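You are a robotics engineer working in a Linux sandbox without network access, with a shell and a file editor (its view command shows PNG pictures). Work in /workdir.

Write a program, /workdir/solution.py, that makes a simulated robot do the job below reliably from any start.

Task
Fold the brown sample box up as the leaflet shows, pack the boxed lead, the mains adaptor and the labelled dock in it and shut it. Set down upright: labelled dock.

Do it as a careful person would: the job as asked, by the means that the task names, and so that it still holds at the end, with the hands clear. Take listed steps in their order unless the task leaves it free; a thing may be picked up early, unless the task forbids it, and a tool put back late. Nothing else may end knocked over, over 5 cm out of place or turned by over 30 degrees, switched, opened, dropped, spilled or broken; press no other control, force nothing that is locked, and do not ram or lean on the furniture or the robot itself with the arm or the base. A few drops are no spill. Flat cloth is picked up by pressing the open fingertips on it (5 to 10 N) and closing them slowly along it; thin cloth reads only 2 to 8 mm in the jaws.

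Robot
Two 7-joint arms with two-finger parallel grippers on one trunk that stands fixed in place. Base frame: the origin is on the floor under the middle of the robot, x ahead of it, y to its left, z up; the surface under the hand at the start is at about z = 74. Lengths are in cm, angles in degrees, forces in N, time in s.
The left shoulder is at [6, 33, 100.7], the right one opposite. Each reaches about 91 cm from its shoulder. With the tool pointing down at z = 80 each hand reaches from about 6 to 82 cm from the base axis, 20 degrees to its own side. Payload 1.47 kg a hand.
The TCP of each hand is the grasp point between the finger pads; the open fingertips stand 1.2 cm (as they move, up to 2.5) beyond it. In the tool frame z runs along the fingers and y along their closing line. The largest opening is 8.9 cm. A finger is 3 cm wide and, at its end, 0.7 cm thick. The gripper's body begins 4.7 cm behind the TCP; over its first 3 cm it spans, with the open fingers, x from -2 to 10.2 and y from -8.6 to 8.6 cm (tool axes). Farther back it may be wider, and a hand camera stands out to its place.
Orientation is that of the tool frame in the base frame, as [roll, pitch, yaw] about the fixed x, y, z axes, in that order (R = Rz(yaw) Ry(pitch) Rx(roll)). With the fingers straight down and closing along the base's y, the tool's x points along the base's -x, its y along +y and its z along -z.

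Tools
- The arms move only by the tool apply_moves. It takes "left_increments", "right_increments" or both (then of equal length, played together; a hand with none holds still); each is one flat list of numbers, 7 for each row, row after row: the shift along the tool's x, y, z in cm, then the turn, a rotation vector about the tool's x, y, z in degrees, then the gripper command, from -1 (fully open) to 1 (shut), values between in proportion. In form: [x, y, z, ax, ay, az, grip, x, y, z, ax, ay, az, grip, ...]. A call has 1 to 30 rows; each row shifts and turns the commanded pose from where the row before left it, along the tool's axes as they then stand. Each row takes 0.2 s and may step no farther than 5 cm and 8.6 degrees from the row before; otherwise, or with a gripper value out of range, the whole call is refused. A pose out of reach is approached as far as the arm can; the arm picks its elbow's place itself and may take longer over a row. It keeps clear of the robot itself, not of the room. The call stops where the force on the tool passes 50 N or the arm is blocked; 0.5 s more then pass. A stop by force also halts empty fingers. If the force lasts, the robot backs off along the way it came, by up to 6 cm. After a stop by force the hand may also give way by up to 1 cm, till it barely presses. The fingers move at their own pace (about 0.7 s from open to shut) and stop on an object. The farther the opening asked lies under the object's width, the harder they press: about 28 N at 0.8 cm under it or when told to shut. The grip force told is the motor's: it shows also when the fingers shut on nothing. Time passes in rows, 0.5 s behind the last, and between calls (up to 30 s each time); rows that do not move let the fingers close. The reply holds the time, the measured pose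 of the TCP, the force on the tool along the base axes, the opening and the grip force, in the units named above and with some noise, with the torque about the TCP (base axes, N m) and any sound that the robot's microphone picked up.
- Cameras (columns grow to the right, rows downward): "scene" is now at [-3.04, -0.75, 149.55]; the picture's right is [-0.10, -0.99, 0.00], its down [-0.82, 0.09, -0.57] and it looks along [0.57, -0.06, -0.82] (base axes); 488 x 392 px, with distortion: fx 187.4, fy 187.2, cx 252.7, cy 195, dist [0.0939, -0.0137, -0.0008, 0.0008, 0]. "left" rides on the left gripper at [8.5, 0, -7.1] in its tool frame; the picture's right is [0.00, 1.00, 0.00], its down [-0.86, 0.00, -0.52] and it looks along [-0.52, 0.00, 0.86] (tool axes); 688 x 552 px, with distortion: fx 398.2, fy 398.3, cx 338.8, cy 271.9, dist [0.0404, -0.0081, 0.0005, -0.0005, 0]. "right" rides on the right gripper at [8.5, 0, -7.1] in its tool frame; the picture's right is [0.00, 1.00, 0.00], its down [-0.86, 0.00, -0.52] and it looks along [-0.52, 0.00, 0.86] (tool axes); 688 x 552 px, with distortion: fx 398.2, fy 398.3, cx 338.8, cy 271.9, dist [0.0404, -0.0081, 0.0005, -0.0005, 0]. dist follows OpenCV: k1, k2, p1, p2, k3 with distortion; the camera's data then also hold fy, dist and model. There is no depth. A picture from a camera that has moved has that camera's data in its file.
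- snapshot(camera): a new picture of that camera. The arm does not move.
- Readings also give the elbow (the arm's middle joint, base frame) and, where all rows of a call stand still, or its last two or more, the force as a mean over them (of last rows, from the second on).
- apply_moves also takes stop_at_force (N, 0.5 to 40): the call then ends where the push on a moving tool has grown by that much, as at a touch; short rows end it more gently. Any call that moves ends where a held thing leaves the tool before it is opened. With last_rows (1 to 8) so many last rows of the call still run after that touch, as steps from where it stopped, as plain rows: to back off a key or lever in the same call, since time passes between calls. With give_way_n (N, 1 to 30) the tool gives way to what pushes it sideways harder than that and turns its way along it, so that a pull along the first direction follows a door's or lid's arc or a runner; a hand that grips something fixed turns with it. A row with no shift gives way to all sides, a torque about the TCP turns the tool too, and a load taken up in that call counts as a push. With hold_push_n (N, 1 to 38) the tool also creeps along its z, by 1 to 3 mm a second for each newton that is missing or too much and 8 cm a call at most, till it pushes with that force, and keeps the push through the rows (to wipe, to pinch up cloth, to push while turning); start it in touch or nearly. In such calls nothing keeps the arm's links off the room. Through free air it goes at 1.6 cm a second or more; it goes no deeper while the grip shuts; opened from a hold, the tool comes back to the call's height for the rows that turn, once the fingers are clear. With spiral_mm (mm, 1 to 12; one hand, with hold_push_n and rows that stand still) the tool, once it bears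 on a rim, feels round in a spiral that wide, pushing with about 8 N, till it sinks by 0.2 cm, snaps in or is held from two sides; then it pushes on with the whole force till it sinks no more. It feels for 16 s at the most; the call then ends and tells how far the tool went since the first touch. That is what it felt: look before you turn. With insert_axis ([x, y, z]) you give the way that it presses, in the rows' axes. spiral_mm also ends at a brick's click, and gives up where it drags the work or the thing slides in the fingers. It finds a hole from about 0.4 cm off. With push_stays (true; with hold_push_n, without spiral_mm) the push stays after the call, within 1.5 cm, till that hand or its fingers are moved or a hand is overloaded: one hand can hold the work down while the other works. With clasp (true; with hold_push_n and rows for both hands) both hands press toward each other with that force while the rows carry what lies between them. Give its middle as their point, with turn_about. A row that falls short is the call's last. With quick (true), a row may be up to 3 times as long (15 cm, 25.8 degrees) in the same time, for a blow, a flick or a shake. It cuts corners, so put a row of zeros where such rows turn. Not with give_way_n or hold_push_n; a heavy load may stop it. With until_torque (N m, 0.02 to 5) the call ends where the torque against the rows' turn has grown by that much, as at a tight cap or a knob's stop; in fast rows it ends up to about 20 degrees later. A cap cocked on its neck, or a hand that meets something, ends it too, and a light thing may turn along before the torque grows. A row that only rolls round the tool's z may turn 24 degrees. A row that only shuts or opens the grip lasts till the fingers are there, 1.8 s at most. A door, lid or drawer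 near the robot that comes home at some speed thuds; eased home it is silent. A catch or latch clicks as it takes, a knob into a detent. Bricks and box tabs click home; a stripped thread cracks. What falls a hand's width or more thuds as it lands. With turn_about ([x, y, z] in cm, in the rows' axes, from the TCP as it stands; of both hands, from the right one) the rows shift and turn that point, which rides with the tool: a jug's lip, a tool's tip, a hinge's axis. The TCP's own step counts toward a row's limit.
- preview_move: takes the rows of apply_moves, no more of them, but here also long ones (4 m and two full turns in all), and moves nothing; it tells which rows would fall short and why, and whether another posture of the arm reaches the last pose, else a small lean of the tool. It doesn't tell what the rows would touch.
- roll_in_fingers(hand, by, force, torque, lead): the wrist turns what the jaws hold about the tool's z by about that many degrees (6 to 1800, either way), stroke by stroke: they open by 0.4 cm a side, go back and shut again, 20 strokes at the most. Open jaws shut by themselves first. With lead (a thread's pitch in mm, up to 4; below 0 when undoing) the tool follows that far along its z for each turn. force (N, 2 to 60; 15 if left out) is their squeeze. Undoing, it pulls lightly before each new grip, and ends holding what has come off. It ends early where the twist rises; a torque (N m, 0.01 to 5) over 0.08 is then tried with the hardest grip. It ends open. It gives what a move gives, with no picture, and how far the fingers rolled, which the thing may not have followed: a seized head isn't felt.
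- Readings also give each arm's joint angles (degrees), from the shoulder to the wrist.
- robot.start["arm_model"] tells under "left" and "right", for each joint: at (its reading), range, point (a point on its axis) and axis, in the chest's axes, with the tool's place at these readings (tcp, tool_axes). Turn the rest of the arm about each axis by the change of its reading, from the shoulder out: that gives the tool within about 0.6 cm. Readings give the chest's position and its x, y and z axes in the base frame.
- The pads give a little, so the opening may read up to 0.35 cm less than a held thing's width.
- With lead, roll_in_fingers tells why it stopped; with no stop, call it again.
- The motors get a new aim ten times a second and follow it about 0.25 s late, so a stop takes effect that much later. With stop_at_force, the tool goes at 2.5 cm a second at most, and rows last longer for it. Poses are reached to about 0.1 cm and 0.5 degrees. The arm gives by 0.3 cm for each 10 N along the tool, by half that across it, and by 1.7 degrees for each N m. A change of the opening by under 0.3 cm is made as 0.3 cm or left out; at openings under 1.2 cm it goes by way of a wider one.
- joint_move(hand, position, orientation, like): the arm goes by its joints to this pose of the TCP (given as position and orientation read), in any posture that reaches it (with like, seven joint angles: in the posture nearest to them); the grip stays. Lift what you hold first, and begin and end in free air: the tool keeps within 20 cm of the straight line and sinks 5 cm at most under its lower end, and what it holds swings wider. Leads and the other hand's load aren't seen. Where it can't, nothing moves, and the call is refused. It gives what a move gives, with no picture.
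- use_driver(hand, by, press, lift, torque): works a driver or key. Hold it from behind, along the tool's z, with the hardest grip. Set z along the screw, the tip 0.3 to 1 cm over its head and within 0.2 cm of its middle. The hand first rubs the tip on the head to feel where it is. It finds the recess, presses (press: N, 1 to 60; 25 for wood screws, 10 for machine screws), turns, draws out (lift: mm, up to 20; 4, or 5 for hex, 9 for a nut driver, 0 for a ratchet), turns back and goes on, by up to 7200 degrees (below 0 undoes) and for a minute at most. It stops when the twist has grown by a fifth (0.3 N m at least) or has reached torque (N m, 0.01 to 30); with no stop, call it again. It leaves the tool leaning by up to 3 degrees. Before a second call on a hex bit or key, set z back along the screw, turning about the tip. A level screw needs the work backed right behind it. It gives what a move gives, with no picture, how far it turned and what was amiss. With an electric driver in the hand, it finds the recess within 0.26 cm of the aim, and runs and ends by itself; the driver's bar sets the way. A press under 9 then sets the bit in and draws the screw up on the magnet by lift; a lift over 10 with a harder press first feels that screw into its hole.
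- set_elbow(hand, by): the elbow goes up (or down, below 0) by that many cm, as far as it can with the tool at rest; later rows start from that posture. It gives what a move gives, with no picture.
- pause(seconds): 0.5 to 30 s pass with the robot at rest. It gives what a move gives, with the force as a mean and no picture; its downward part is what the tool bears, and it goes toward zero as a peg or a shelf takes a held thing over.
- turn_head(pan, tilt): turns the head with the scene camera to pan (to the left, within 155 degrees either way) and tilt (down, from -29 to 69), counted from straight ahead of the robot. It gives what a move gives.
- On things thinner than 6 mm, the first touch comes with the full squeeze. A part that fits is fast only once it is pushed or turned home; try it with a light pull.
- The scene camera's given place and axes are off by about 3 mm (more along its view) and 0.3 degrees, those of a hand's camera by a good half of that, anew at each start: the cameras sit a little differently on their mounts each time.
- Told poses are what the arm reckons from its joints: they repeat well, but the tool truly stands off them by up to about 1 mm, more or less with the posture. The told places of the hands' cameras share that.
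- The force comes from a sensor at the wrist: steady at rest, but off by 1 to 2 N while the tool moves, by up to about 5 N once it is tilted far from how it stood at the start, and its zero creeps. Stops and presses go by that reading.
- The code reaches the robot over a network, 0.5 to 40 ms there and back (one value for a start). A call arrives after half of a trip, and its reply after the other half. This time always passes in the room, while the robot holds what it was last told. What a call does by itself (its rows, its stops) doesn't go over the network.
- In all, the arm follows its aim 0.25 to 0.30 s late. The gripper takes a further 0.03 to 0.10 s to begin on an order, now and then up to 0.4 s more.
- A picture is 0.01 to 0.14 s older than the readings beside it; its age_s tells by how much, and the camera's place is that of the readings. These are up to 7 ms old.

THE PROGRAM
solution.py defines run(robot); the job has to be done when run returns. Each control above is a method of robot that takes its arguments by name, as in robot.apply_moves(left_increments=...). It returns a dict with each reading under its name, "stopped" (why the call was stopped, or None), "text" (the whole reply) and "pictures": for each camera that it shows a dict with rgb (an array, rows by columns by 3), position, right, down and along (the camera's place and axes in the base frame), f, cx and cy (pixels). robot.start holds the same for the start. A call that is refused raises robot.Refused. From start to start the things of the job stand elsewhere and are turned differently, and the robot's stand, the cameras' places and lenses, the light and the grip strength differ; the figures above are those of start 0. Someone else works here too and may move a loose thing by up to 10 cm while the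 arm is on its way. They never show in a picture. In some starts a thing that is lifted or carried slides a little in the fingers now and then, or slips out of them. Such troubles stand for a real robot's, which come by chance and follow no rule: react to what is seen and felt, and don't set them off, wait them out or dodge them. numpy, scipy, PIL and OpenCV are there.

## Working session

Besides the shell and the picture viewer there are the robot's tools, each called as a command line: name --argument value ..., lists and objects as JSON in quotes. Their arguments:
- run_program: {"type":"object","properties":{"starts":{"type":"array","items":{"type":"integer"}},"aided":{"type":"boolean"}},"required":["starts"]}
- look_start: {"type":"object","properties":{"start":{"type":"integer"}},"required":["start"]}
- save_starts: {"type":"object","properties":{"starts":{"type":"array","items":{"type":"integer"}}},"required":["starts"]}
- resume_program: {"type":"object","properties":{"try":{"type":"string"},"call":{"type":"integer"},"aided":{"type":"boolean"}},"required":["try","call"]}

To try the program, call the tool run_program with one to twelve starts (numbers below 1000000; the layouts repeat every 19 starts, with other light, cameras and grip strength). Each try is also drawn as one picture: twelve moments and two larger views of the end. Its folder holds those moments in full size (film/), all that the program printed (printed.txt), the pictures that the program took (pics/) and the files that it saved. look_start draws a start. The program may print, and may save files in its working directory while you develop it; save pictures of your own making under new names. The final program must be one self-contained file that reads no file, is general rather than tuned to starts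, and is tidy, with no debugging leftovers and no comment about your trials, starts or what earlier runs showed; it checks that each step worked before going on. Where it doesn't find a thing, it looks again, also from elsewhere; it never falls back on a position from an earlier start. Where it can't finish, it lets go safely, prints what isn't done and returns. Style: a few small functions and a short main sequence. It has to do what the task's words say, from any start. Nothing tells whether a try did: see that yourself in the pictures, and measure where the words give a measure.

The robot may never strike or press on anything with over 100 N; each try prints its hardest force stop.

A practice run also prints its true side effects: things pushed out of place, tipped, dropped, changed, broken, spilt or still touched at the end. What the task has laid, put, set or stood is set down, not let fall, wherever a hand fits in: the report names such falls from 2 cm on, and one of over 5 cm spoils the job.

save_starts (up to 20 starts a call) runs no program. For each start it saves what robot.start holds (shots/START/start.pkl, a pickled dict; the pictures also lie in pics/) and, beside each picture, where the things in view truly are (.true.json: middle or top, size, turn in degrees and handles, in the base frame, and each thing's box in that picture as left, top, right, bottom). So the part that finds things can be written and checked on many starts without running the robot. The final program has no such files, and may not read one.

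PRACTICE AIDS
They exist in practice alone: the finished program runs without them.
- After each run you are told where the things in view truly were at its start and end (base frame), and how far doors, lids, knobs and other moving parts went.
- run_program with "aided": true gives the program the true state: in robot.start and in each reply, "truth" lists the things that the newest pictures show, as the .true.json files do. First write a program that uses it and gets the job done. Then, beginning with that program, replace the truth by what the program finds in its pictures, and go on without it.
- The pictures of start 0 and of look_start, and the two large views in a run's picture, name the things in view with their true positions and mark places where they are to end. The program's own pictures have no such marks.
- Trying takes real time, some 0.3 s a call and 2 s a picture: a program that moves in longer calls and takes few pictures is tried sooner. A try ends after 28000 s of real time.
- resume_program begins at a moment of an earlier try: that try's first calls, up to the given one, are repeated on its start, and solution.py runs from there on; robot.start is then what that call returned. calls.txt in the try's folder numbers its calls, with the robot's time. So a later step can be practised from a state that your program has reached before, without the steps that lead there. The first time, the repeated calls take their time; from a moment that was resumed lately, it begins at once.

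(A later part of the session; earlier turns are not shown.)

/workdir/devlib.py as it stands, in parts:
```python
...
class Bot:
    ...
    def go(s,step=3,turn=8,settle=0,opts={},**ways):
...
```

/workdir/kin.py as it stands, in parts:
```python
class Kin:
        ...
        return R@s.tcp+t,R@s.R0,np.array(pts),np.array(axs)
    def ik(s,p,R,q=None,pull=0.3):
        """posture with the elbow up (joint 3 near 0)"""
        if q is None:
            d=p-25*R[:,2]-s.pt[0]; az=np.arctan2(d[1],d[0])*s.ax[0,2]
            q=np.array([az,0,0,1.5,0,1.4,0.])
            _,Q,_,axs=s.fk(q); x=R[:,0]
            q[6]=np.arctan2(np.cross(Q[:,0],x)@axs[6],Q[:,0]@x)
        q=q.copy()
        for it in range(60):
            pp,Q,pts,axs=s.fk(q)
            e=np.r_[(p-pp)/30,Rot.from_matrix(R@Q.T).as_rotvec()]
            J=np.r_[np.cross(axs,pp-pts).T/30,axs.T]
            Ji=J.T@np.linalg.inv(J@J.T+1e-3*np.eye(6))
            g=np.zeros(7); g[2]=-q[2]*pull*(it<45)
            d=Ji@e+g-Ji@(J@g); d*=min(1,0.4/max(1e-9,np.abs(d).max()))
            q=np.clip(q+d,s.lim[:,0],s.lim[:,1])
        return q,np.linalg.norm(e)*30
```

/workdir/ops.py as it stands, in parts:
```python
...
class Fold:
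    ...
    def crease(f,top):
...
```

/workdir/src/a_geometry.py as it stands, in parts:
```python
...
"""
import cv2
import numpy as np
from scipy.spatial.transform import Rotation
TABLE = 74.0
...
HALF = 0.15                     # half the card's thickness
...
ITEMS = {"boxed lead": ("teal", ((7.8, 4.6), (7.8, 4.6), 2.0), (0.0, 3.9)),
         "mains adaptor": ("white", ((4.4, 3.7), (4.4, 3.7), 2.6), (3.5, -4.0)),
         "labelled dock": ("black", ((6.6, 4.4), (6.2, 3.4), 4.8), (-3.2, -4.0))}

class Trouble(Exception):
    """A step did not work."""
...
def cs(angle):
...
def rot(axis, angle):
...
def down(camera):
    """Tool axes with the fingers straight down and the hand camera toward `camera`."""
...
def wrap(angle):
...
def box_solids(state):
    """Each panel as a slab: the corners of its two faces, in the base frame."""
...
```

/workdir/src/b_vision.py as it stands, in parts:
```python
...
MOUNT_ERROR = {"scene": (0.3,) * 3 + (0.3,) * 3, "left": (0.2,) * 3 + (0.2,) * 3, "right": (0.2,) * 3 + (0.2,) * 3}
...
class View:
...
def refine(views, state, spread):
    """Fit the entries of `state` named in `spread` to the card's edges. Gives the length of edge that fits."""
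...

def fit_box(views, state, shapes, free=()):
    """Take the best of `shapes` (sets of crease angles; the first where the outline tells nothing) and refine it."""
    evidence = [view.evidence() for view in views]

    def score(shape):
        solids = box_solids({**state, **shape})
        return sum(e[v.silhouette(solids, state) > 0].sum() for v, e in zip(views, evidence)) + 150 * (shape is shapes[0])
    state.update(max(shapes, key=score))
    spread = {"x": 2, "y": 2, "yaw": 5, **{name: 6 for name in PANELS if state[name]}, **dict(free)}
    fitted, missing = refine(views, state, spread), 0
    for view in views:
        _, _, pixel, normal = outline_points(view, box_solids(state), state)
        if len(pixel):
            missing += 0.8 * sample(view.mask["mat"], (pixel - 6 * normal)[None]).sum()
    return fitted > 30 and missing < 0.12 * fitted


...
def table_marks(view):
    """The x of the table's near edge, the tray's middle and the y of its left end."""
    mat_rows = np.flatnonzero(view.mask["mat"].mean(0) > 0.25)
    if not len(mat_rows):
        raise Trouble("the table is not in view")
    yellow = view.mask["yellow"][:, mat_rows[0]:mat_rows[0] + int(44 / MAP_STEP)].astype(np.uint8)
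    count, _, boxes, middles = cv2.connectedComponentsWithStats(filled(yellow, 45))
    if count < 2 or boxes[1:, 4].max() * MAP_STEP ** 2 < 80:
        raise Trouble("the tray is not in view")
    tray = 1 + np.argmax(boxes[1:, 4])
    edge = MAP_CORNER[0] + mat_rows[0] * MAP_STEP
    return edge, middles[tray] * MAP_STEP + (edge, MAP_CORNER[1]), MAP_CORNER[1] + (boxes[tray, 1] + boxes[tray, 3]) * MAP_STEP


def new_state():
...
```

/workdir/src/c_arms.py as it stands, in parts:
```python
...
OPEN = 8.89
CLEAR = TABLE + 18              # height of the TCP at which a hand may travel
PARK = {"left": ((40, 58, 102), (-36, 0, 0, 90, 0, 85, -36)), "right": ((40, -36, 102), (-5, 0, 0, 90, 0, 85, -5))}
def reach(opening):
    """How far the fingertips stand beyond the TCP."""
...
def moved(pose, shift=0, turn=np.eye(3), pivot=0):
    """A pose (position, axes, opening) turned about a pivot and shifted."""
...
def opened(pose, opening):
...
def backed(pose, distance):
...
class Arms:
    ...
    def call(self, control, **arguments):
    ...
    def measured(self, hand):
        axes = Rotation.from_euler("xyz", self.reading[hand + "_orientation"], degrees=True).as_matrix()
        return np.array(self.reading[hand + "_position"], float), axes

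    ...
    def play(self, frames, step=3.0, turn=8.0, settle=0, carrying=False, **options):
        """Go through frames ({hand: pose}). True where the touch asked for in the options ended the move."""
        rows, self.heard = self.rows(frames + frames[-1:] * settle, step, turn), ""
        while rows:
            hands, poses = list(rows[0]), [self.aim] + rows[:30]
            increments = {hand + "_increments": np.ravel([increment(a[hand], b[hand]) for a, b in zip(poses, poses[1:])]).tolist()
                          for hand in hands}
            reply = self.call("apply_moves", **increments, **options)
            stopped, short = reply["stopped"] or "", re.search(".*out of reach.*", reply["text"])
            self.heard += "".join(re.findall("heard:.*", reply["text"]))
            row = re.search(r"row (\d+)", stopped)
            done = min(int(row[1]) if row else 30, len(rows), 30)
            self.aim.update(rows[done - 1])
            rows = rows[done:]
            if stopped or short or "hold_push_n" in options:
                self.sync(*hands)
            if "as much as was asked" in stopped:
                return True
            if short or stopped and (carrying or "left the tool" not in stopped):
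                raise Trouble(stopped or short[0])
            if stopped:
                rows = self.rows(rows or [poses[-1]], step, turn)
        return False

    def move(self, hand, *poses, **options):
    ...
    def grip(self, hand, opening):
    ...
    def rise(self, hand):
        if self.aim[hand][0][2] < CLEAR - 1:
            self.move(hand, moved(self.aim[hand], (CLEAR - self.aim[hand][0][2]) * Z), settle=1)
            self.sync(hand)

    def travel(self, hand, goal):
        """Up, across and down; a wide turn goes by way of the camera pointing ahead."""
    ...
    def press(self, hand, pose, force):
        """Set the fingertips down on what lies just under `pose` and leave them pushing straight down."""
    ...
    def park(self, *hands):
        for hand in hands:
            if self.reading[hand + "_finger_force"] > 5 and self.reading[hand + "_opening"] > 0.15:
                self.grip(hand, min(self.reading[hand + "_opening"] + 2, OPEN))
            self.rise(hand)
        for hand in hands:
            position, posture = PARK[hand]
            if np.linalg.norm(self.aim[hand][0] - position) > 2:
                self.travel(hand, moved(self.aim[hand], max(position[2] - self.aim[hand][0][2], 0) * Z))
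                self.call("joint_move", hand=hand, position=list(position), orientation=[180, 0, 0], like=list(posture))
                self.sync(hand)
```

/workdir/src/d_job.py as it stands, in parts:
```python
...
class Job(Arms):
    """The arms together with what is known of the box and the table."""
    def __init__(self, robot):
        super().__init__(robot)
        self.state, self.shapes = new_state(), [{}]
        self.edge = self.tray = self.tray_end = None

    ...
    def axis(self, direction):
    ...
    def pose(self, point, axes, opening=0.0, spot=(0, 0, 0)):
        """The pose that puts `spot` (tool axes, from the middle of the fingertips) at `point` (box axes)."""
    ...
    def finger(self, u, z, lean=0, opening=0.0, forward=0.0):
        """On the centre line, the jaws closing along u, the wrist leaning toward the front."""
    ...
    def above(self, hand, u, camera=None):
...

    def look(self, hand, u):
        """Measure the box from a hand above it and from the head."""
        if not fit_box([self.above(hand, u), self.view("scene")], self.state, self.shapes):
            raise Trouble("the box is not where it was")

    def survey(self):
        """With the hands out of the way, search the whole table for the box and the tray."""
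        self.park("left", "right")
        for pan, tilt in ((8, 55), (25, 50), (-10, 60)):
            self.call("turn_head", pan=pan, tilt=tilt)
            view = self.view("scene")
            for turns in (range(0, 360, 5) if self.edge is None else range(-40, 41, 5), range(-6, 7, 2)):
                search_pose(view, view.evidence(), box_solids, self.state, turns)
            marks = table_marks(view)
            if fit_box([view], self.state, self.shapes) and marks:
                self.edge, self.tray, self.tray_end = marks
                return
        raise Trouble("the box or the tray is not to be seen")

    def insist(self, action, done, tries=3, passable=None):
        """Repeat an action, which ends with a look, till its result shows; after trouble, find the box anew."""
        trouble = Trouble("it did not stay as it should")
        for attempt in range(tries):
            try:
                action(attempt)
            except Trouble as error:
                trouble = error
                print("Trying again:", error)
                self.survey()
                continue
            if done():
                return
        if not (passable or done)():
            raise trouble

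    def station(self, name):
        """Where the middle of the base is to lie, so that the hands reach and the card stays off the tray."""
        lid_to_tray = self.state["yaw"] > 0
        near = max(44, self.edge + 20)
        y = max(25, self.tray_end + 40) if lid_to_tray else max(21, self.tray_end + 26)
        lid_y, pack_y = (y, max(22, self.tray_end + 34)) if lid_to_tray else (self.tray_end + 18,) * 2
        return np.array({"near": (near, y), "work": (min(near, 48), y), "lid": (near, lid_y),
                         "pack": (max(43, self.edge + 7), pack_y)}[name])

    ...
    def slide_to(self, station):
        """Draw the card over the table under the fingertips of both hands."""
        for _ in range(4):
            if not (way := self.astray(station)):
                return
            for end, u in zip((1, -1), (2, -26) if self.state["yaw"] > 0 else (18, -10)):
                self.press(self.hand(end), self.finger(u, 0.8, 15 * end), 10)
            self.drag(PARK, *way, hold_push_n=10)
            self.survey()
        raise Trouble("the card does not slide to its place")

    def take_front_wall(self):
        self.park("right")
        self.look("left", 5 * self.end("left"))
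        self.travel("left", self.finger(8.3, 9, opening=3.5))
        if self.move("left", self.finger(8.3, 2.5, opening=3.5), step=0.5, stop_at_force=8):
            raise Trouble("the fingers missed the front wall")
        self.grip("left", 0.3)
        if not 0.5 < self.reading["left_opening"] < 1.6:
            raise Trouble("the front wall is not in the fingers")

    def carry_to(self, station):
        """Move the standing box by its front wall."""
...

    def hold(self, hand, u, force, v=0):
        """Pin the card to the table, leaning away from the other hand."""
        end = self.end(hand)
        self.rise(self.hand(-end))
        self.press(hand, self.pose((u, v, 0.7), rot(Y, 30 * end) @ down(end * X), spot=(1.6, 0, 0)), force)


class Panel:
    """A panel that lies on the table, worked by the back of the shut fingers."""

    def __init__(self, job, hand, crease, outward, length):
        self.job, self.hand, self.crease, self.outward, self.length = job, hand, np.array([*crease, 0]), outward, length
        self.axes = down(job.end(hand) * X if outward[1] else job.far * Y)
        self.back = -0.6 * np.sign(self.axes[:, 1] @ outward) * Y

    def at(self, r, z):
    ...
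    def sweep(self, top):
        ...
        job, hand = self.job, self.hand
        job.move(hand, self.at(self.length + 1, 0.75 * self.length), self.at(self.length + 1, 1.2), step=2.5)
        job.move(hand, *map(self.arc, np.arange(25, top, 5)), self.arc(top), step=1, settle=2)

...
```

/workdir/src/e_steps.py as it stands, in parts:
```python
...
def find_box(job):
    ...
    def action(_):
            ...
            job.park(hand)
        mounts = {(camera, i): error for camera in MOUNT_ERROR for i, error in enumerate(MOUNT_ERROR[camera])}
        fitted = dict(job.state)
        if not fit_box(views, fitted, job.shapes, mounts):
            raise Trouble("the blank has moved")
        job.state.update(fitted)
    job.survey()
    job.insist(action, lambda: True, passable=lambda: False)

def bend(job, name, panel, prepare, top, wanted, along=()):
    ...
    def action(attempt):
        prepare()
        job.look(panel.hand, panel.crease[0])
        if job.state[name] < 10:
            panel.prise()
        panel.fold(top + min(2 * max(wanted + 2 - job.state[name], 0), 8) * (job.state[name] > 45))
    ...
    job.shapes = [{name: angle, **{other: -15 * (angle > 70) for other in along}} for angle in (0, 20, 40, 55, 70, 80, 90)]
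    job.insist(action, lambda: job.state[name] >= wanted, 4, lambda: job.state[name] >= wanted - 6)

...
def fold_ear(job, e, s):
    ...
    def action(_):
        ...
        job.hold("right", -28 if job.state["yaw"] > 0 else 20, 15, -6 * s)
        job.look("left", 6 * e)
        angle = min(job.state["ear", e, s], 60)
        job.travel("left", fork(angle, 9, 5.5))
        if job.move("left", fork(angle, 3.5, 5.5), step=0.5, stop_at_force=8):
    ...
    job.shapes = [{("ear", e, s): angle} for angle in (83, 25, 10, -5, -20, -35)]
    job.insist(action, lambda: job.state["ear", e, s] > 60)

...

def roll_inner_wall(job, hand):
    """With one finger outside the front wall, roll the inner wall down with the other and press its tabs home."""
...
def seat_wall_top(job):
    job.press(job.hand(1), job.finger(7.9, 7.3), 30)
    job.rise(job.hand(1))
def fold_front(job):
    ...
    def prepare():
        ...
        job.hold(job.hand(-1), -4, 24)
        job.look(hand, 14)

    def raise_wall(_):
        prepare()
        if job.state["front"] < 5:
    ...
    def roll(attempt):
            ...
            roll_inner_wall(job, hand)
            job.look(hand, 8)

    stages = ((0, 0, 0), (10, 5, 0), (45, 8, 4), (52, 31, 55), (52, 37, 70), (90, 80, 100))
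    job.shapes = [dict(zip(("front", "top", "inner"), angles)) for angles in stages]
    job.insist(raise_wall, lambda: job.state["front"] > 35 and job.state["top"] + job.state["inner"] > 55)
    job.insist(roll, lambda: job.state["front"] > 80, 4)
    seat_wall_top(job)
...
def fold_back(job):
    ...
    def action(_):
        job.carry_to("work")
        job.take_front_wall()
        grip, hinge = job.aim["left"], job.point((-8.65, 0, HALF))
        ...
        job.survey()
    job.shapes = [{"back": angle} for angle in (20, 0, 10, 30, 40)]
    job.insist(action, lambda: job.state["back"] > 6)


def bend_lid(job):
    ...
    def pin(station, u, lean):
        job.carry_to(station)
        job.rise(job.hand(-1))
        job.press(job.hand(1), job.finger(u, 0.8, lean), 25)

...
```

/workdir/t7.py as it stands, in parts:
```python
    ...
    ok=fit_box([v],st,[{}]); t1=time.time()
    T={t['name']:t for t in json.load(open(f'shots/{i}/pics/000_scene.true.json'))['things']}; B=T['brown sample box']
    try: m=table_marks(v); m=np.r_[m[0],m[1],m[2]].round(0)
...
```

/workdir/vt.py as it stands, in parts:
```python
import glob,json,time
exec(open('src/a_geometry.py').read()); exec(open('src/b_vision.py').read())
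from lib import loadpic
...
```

```bash
cd /workdir && python3 - <<'E'
def sub(f,*pairs):
    s=open(f).read()
    for a,b in zip(pairs[::2],pairs[1::2]):
        assert a in s,(f,a)
        s=s.replace(a,b)
    open(f,'w').write(s)
sub('src/a_geometry.py','import cv2\n','import re\n\nimport cv2\n')
sub('src/b_vision.py','def fit_box(views, state, shapes, free=()):','def fit_box(views, state, doubts, free=()):',
'"""Take the best of `shapes` (sets of crease angles; the first where the outline tells nothing) and refine it."""',
'''"""Take the best crease angles of each list in `doubts` (its first where the outline tells nothing) and refine."""''',
'''for v, e in zip(views, evidence)) + 150 * (shape is shapes[0])
    state.update(max(shapes, key=score))
''','''for v, e in zip(views, evidence))
    for shapes in filter(None, doubts):
        state.update(max(shapes, key=lambda shape: score(shape) + 150 * (shape is shapes[0])))
''')
sub('src/c_arms.py','< CLEAR - 1:','< CLEAR - 2:')
s=open('src/d_job.py').read()
i=s.index('    def insist'); j=s.index('    def station')
s=s[:i]+'''    def insist(self, action, tries=3):
        """Repeat an action till it tells that its result shows; after trouble, find the box anew."""
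        for attempt in range(tries):
            try:
                if action(attempt):
                    return
                trouble = Trouble("it does not stay as it should")
            except Trouble as error:
                trouble = error
                self.survey()
            print("Not yet:", trouble)
        raise trouble

'''+s[j:]
i=s.index('    def hold('); j=s.index('class Panel')
s=s[:i]+'''    def pin(self, hand, pose, force):
        """Press with one hand, the other making room first."""
        other = self.hand(-self.end(hand))
        if self.end(other) * self.axis(X) @ (self.aim[other][0] - pose[0]) < 18:
            self.park(other)
        self.press(hand, pose, force)

    def hold(self, hand, u, force, v=0):
        """Pin the card to the table, leaning away from the other hand."""
        end = self.end(hand)
        self.pin(hand, self.pose((u, v, 0.7), rot(Y, 30 * end) @ down(end * X), spot=(1.6, 0, 0)), force)


'''+s[j:]
open('src/d_job.py','w').write(s)
sub('src/d_job.py','self.state, self.shapes = new_state(), [{}]','self.state, self.shapes, self.postures = new_state(), [], []',
'''        if not fit_box([self.above(hand, u), self.view("scene")], self.state, self.shapes):
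            raise Trouble("the box is not where it was")
''','''        self.check(self.above(hand, u), self.view("scene"))
''',
'''    def look(self''','''    def fits(self, *views, free=()):
        """Fit the box to the views, trying the shapes that it may have now; a bad fit changes nothing."""
        state = dict(self.state)
        good = fit_box(views, state, [self.postures, self.shapes], free)
        self.state.update(state if good else {})
        return good

    def check(self, *views, free=()):
        if not self.fits(*views, free=free):
            raise Trouble("the box is not where it was")

    def look(self''',
'if fit_box([view], self.state, self.shapes) and marks:','if marks and self.fits(view):',
'self.press(self.hand(end), self.finger(u, 0.8, 15 * end), 10)','self.pin(self.hand(end), self.finger(u, 0.8, 15 * end), 10)',
'''        job.move(hand, self.at(self.length + 1, 0.75 * self.length), self.at(self.length + 1, 1.2), step=2.5)
''','''        job.travel(hand, self.at(self.length + 1, 1.2))
''')
sub('src/b_vision.py','''    if not len(mat_rows):
        raise Trouble("the table is not in view")
''','''    if not len(mat_rows):
        return None
''','''        raise Trouble("the tray is not in view")''','''        return None''','mat_rows','mat_columns')
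sub('src/e_steps.py','''        mounts = {(camera, i): error for camera in MOUNT_ERROR for i, error in enumerate(MOUNT_ERROR[camera])}
        fitted = dict(job.state)
        if not fit_box(views, fitted, job.shapes, mounts):
            raise Trouble("the blank has moved")
        job.state.update(fitted)
''','''        job.check(*views, free={(camera, i): error for camera in MOUNT_ERROR for i, error in enumerate(MOUNT_ERROR[camera])})
        return True
''','job.insist(action, lambda: True, passable=lambda: False)','job.insist(action)',
'''        job.look(panel.hand, panel.crease[0])
    job.shapes''','''        job.look(panel.hand, panel.crease[0])
        return job.state[name] >= wanted - 2 * attempt
    job.shapes''','job.insist(action, lambda: job.state[name] >= wanted, 4, lambda: job.state[name] >= wanted - 6)','job.insist(action, 4)',
'''        job.look("left", 6 * e)
    job.shapes''','''        job.look("left", 6 * e)
        return job.state["ear", e, s] > 60
    job.shapes''','job.insist(action, lambda: job.state["ear", e, s] > 60)','job.insist(action)',
'''        job.look(hand, 14)

    def roll(attempt)''','''        job.look(hand, 14)
        return job.state["front"] > 35 and job.state["top"] + job.state["inner"] > 55

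    def roll(attempt)''','''            job.look(hand, 8)
''','''            job.look(hand, 8)
        return job.state["front"] > 80
''','job.insist(raise_wall, lambda: job.state["front"] > 35 and job.state["top"] + job.state["inner"] > 55)','job.insist(raise_wall)',
'job.insist(roll, lambda: job.state["front"] > 80, 4)','job.insist(roll, 4)',
'job.press(job.hand(1), job.finger(7.9, 7.3), 30)','job.pin(job.hand(1), job.finger(7.9, 7.3), 30)',
'''        job.carry_to("work")
''','','''    job.shapes = [{"back": angle} for angle in (20, 0, 10, 30, 40)]
    job.insist(action, lambda: job.state["back"] > 6)
''','''        return job.state["back"] > 6
    job.shapes = []
    job.postures = [{"base": tipped * angle, "back": angle} for tipped in (0, 1) for angle in (0.1, 6, 12, 18, 25, 33)]
    job.insist(action)
''','''        job.rise(job.hand(-1))
        job.press(''','''        job.pin(''')
E
cat > src/f_pack.py <<'E'


# ---------------------------------------------------------------- packing

def sight(job, item, pose):
    """Look for an item from a pose of the right hand; if it shows, note where it lies."""
    job.travel("right", pose)
    found = {**job.state, **item}
    seen = fit_item(job.view("right"), found) > 0.55
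    item.update({key: found[key] for key in ("x", "y", "yaw") if seen})
    return seen


def grasp_pose(item, height):
    camera = np.r_[cs((item["yaw"] + 110) % 180 - 110), 0]
    opening = item["size"][0][1] + 2.2
    return np.array([item["x"], item["y"], TABLE + height + reach(opening)]), down(camera), opening


def locate(job, item):
    """Search the tray, the box and the table between them, and end over the item with the jaws square to it."""
    box = job.point((0, 0, 0))[:2]
    for x, y in (job.tray, (job.tray + box) / 2, box - (0, 8), job.tray + (10, 0), job.tray - (10, 0)):
        if sight(job, item, (np.array([x, y, TABLE + 28]), rot(Y, -20) @ down(X), OPEN)):
            for _ in range(3):
                place = np.array([item["x"], item["y"]])
                if not sight(job, item, grasp_pose(item, 16)):
                    break
                if np.linalg.norm(place - (item["x"], item["y"])) < 1.5:
                    return
    raise Trouble("it is not to be seen")


def pick(job, item):
    width = item["size"][0][1]
    job.move("right", grasp_pose(item, 8))
    if job.move("right", grasp_pose(item, 0.9), step=0.5, stop_at_force=5):
        raise Trouble("the fingers came down on something")
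    job.grip("right", width - 0.5)
    if abs(job.reading["right_opening"] - width) > 0.8 or job.reading["right_finger_force"] < 6:
        raise Trouble("the fingers missed it")


def set_down(job, goal):
    """Lower what the right hand holds till it stands, and let go."""
    if not job.move("right", moved(goal, 1.2 * Z), step=0.5, stop_at_force=4, carrying=True):
        job.move("right", moved(goal, -0.6 * Z), step=0.12, stop_at_force=3, carrying=True)
    job.grip("right", job.reading["right_opening"] + 1.4)


def pack_item(job, colour, size, place):
    item = {"colour": colour, "size": size, "x": job.tray[0], "y": job.tray[1], "yaw": 0.0}

    def action(_):
        locate(job, item)
        pick(job, item)
        start = job.aim["right"]
        goal = lambda: job.pose((place[0], job.far * place[1], 0.8), down(job.end("left") * X), start[2])
        lift = (max(solid[..., 2].max() for solid in box_solids(job.state)) - TABLE + 1.5) * Z
        halfway = ((start[0] + goal()[0]) / 2 + lift, down(np.r_[cs(45), 0]), start[2])
        job.move("right", moved(start, lift), halfway, moved(goal(), lift), step=2, turn=6, settle=1, carrying=True)
        job.fits(job.view("scene"))
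        job.move("right", moved(goal(), lift), carrying=True)
        set_down(job, goal())
        if not sight(job, item, moved(job.aim["right"], 16 * Z)):
            return False
        return np.linalg.norm(goal()[0][:2] - (item["x"], item["y"])) < 2
    job.insist(action, 4)


def pack(job):
    job.shapes = []
    job.survey()
    job.carry_to("pack")
    for name, item in ITEMS.items():
        print("Packing the", name)
        pack_item(job, *item)


# ---------------------------------------------------------------- shutting

def raise_lid(job):
    """Swing the lid up by its near wing, so that it comes to rest high enough for a finger to get under it."""
    hand, s = job.hand(-1), -job.far
    job.park(job.hand(1))
    job.look(hand, -22)
    flat = job.pose((-22.4, s * (10.7 + 3.4 * cs(job.state["wing", s])[0]), 3.6), rot(Y, -45) @ down(X))
    at = lambda angle, opening: opened(moved(flat, turn=rot(job.axis(Y), angle), pivot=job.point((-8.65, 0, HALF))), opening)
    rest = job.state["back"]
    job.travel(hand, backed(at(rest, 4), 8))
    if job.move(hand, at(rest, 4), step=0.5, stop_at_force=8):
        raise Trouble("the fingers missed the wing")
    job.grip(hand, 0)
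    job.move(hand, *[at(angle, 0) for angle in np.linspace(rest, 82, 16)], step=1.5)
    job.call("pause", seconds=3)
    job.move(hand, *[at(angle, 0) for angle in np.linspace(82, 32, 11)], step=1.5)
    job.grip(hand, 3)
    job.move(hand, backed(job.aim[hand], 14))


def close_lid(job):
    """The back hand turns the lid over; the front hand keeps the box from sliding and tucks the flap in."""
    front, back = job.hand(1), job.hand(-1)

    def ahead(u, z):
        return job.pose((u, 0, z), rot(Y, 30) @ down(X), 7, (-1.6, 0, 0))

    def behind(wall, lid, along, lean=55):
        point = (-8.65, HALF) + 6.3 * cs(180 - wall) + along * cs(180 - wall - lid) + HALF * cs(270 - wall - lid)
        return job.finger(*point, -lean, forward=0.6)

    def on_flap(lid, flap, along):
        return ahead(*((-8.65, 6.45) + 16.31 * cs(90 - lid) + along * cs(90 - lid - flap) + HALF * cs(180 - lid - flap)))

    job.travel(front, ahead(13, 5.3))
    job.move(front, ahead(8.9, 5.3), step=1)
    job.travel(back, job.finger(-35, 9, -47, forward=0.6))
    job.move(back, job.finger(-34, 2.7, -47, forward=0.6), job.finger(-29, 2.7, -47, forward=0.6), step=1.5)
    job.move(back, *[behind(wall, 0, 14, 47) for wall in np.linspace(15, 55, 6)],
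             *[behind(wall, 0, along) for wall, along in np.linspace((55, 14), (90, 6), 7)], step=1.2, settle=1)
    job.move(back, *[behind(91, lid, 6 + max(lid - 36, 0) / 10) for lid in range(5, 56, 5)], step=0.4, settle=1)
    job.move(front, ahead(12.5, 5.5), ahead(12.5, 15.5), on_flap(60, 35, 4.3), step=2, settle=1)
    tuck = ((60, 58, 4.3), (61, 70, 4.1), (62, 82, 3.9), (63, 94, 3.7), (65, 105, 3.5), (70, 105, 3.3), (75, 105, 3.1))
    job.play([{front: on_flap(*stage), back: behind(91, stage[0] - 3, 2 + stage[0] / 10)} for stage in tuck], step=0.25, settle=2)
    job.move(front, ahead(12, 9), ahead(12, 5.3), ahead(9, 5.3), step=1.5)
    if job.move(back, *[behind(91, lid, 9.5 + (lid - 72) / 4.5, 55 - (lid - 72) / 1.2) for lid in (78, 83, 87, 89)], step=0.3, stop_at_force=14):
        raise Trouble("the lid catches on something")
    job.move(back, job.aim[back], settle=15, hold_push_n=12, insert_axis=(-job.aim[back][1][2]).tolist())
    job.rise(back)
    job.move(front, ahead(14, 6))
    job.park(back)


def shut(job):
    def action(_):
        if job.state["back"] < 18:
            raise_lid(job)
        job.look(job.hand(1), 5)
        if job.state["back"] < 12:
            return False
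        close_lid(job)
        job.look(job.hand(1), 5)
        return job.state["lid"] > 84
    job.postures = [{"base": 0, "back": back, "lid": lid, "flap": 87 if lid > 80 else 60} for back, lid in
                    ((90, 91), (90, 75), (88, 58), (75, 45), (60, 30), (45, 20), (33, 0), (25, 0), (18, 0), (12, 0), (5, 0))]
    job.insist(action, 4)
    seat_wall_top(job)
    job.survey()
    if job.state["lid"] < 80:
        raise Trouble("the lid has sprung open")


STEPS = {"finding the blank": find_box, "folding the sides": fold_sides, "folding the ears": fold_ears,
         "folding the front wall": fold_front, "folding the back wall": fold_back,
         "bending the flap and the wings": bend_lid, "packing": pack, "shutting the lid": shut}


def run(robot):
    job, left_to_do = Job(robot), list(STEPS)
    try:
        for name, step in STEPS.items():
            step(job)
            left_to_do.remove(name)
        print("The box is folded, packed and shut.")
    except Trouble as trouble:
        print(f"Not done: {', '.join(left_to_do)} ({trouble}).")
        with contextlib.suppress(Trouble):
            job.park("left", "right")
E
sed -i 's/^import re$/import contextlib\nimport re/' src/a_geometry.py
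cat > dry.py <<'E'
"""kinematic dry run of the real program on all layouts: reach + code errors"""
import sys,glob,json,pickle
exec(''.join(open(f).read() for f in sorted(glob.glob('src/*.py'))))
Rot=Rotation
def unit(v): v=np.array(v,float); return v/np.linalg.norm(v)
exec(open('kin.py').read())
np.set_printoptions(precision=1,suppress=True,linewidth=200)
EDGE=dict(zip(range(19),[30,25,25,30,20,20,19,30,20,19,40,40,24,20,30,30,29,25,20]))
YT=dict(zip(range(19),[-18,-17,-22,-27,-19,-16,-12,-13,-22,-8,-16,-17,-16,-15,-11,-13,-14,-24,-15]))
class Fake:
    class Refused(Exception): pass
    def __init__(s,i):
        s.start=pickle.load(open(f'shots/{i}/start.pkl','rb')); s.K={h:Kin(s.start,h) for h in PARK}; s.t=0; s.bad={}; s.calls=0; s.pics=0
        s.q={h:np.radians(s.start[h+'_joint angles']) for h in PARK}; s.w={h:OPEN for h in PARK}
        s.P={h:(np.array(s.start[h+'_position']),Rot.from_euler('xyz',s.start[h+'_orientation'],degrees=True).as_matrix()) for h in PARK}
    def reply(s,dt=0):
        s.t+=dt; s.calls+=1; r={'stopped':None,'text':''}
        for h in PARK: r.update({h+'_position':s.P[h][0],h+'_orientation':Rot.from_matrix(s.P[h][1]).as_euler('xyz',degrees=True),h+'_force':[0,0,0],h+'_opening':max(s.w[h],0.9 if s.w[h]>0.2 else 0),h+'_finger_force':20})
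        return r
    def note(s,h,e):
        if e>0.3:
            f=sys._getframe(); n=[]
            while f: n.append(f"{f.f_code.co_name}"); f=f.f_back
            k=h[0]+':'+'<'.join(x for x in n[3:] if x not in('play','move','insist','action','run','<module>','<lambda>'))
            if e>s.bad.get(k,(0,))[0]: s.bad[k]=(round(e,1),s.P[h][0].round(0),np.degrees(s.q[h]).round(0))
    def apply_moves(s,**k):
        for h in PARK:
            if h+'_increments' not in k: continue
            rows=np.reshape(k[h+'_increments'],(-1,7)); assert len(rows)<=30
            for j,r in enumerate(rows):
                assert np.linalg.norm(r[:3])<=5 and np.linalg.norm(r[3:6])<=8.6,r
                p,R=s.P[h]; s.P[h]=(p+R@r[:3],R@Rot.from_rotvec(r[3:6],degrees=True).as_matrix()); s.w[h]=(1-r[6])*OPEN/2
                if j%4==3 or j==len(rows)-1:
                    s.q[h],e=s.K[h].ik(*s.P[h],s.q[h],pull=0.05,n=12); s.note(h,e)
        return s.reply(0.2*len(rows)+0.5)
    def joint_move(s,hand,position,orientation,like):
        s.P[hand]=(np.array(position,float),Rot.from_euler('xyz',orientation,degrees=True).as_matrix()); s.q[hand],e=s.K[hand].ik(*s.P[hand],np.radians(like))
        if VERB: print(hand,np.degrees(s.q[hand]),e)
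        return s.reply(3)
    def pause(s,seconds): return s.reply(seconds)
    def turn_head(s,**k): return s.reply(0.5)
VERB=0
def view(s,c): s.robot.pics+=1
Job.view=view
def fits(s,*v,free=()): return True
Job.fits=fits
def survey(s):
    s.park('left','right'); s.robot.pics+=1
    if s.edge is None:
        B=T['brown sample box']; s.state.update(x=B['centre'][0],y=B['centre'][1],yaw=wrap(B['yaw']-90)); s.edge,s.tray,s.tray_end=EDGE[I],np.array(T['mains adaptor']['centre'][:2]),YT[I]
Job.survey=survey
def after(obj,name,fn):
    f=getattr(obj,name) if obj else globals()[name]
    def g(*a,**k): r=f(*a,**k); fn(*a); return r
    g.__code__=g.__code__.replace(co_name='<lambda>')
    setattr(obj,name,g) if obj else globals().__setitem__(name,g)
after(Panel,'fold',lambda p,top:p.job.state.update({k:(58 if k=='flap' else 90) for k in list(p.job.shapes[0])[:1]}))
def bumped(j,h,*p):
    if j.shapes and len(j.shapes[0])==1 and list(j.shapes[0])[0][0]=='ear' and abs(p[-1][2]-2)<.01: j.state.update(j.shapes[0])
after(Job,'move',bumped)
after(Panel,'sweep',lambda p,top:top==80 and p.job.state.update(front=52,top=31,inner=55))
after(None,'roll_inner_wall',lambda j,h:j.state.update(front=90,top=80,inner=100))
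after(Job,'take_front_wall',lambda j:j.state.update(back=10))
after(None,'raise_lid',lambda j:j.state.update(back=28))
after(None,'close_lid',lambda j:j.state.update(back=90,lid=91))
def fit_item(v,it):
    k=[k for k in ITEMS if ITEMS[k][0]==it['colour']][0]; p=R_.P['right'][0]; t=T[k]
    if p[1]>YT[I]+5: it.update(x=p[0],y=p[1])
    else: it.update(x=t['centre'][0],y=t['centre'][1],yaw=t['yaw']+90*(k=='labelled dock'))
    return 1
for I in map(int,sys.argv[1:]):
    T={t['name']:t for f in('scene','right') for t in json.load(open(f'shots/{I}/pics/000_{f}.true.json'))['things']}
    R_=Fake(I); out=[]; _print=print; print=lambda *a:out.append(a); run(R_); print=_print
    print(I,'t=%d calls=%d pics=%d'%(R_.t,R_.calls,R_.pics),[o for o in out if o[0]!='Packing the'])
    for k,v in R_.bad.items(): print('    ',k,*v)
E
sed -i 's/def ik(s,p,R,q=None,pull=0.3):/def ik(s,p,R,q=None,pull=0.3,n=60):/; s/for it in range(60)/for it in range(n)/; s/(it<45)/(it<n*0.7)/' kin.py
time python3 dry.py 5 6
```

```text
5 t=970 calls=390 pics=77 [('The box is folded, packed and shut.',)]
     l:prise<bend<fold_sides 3.2 [25. 28. 77.] [ 10. -30.  11. 181.  12.  26. 103.]
     l:travel<sweep<fold<bend<fold_sides 2.9 [25. 28. 78.] [  9. -35.  11. 181.  12.  31.  98.]
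6 t=976 calls=393 pics=77 [('The box is folded, packed and shut.',)]
     l:prise<bend<bend_lid 1.9 [26. 31. 77.] [  1. -27.   8. 181.   8.  25.  95.]
     l:travel<sweep<fold<bend<bend_lid 1.5 [26. 31. 78.] [  0. -32.   9. 181.  10.  30.  89.]
real	0m6.241s
user	0m6.203s
sys	0m0.099s
```

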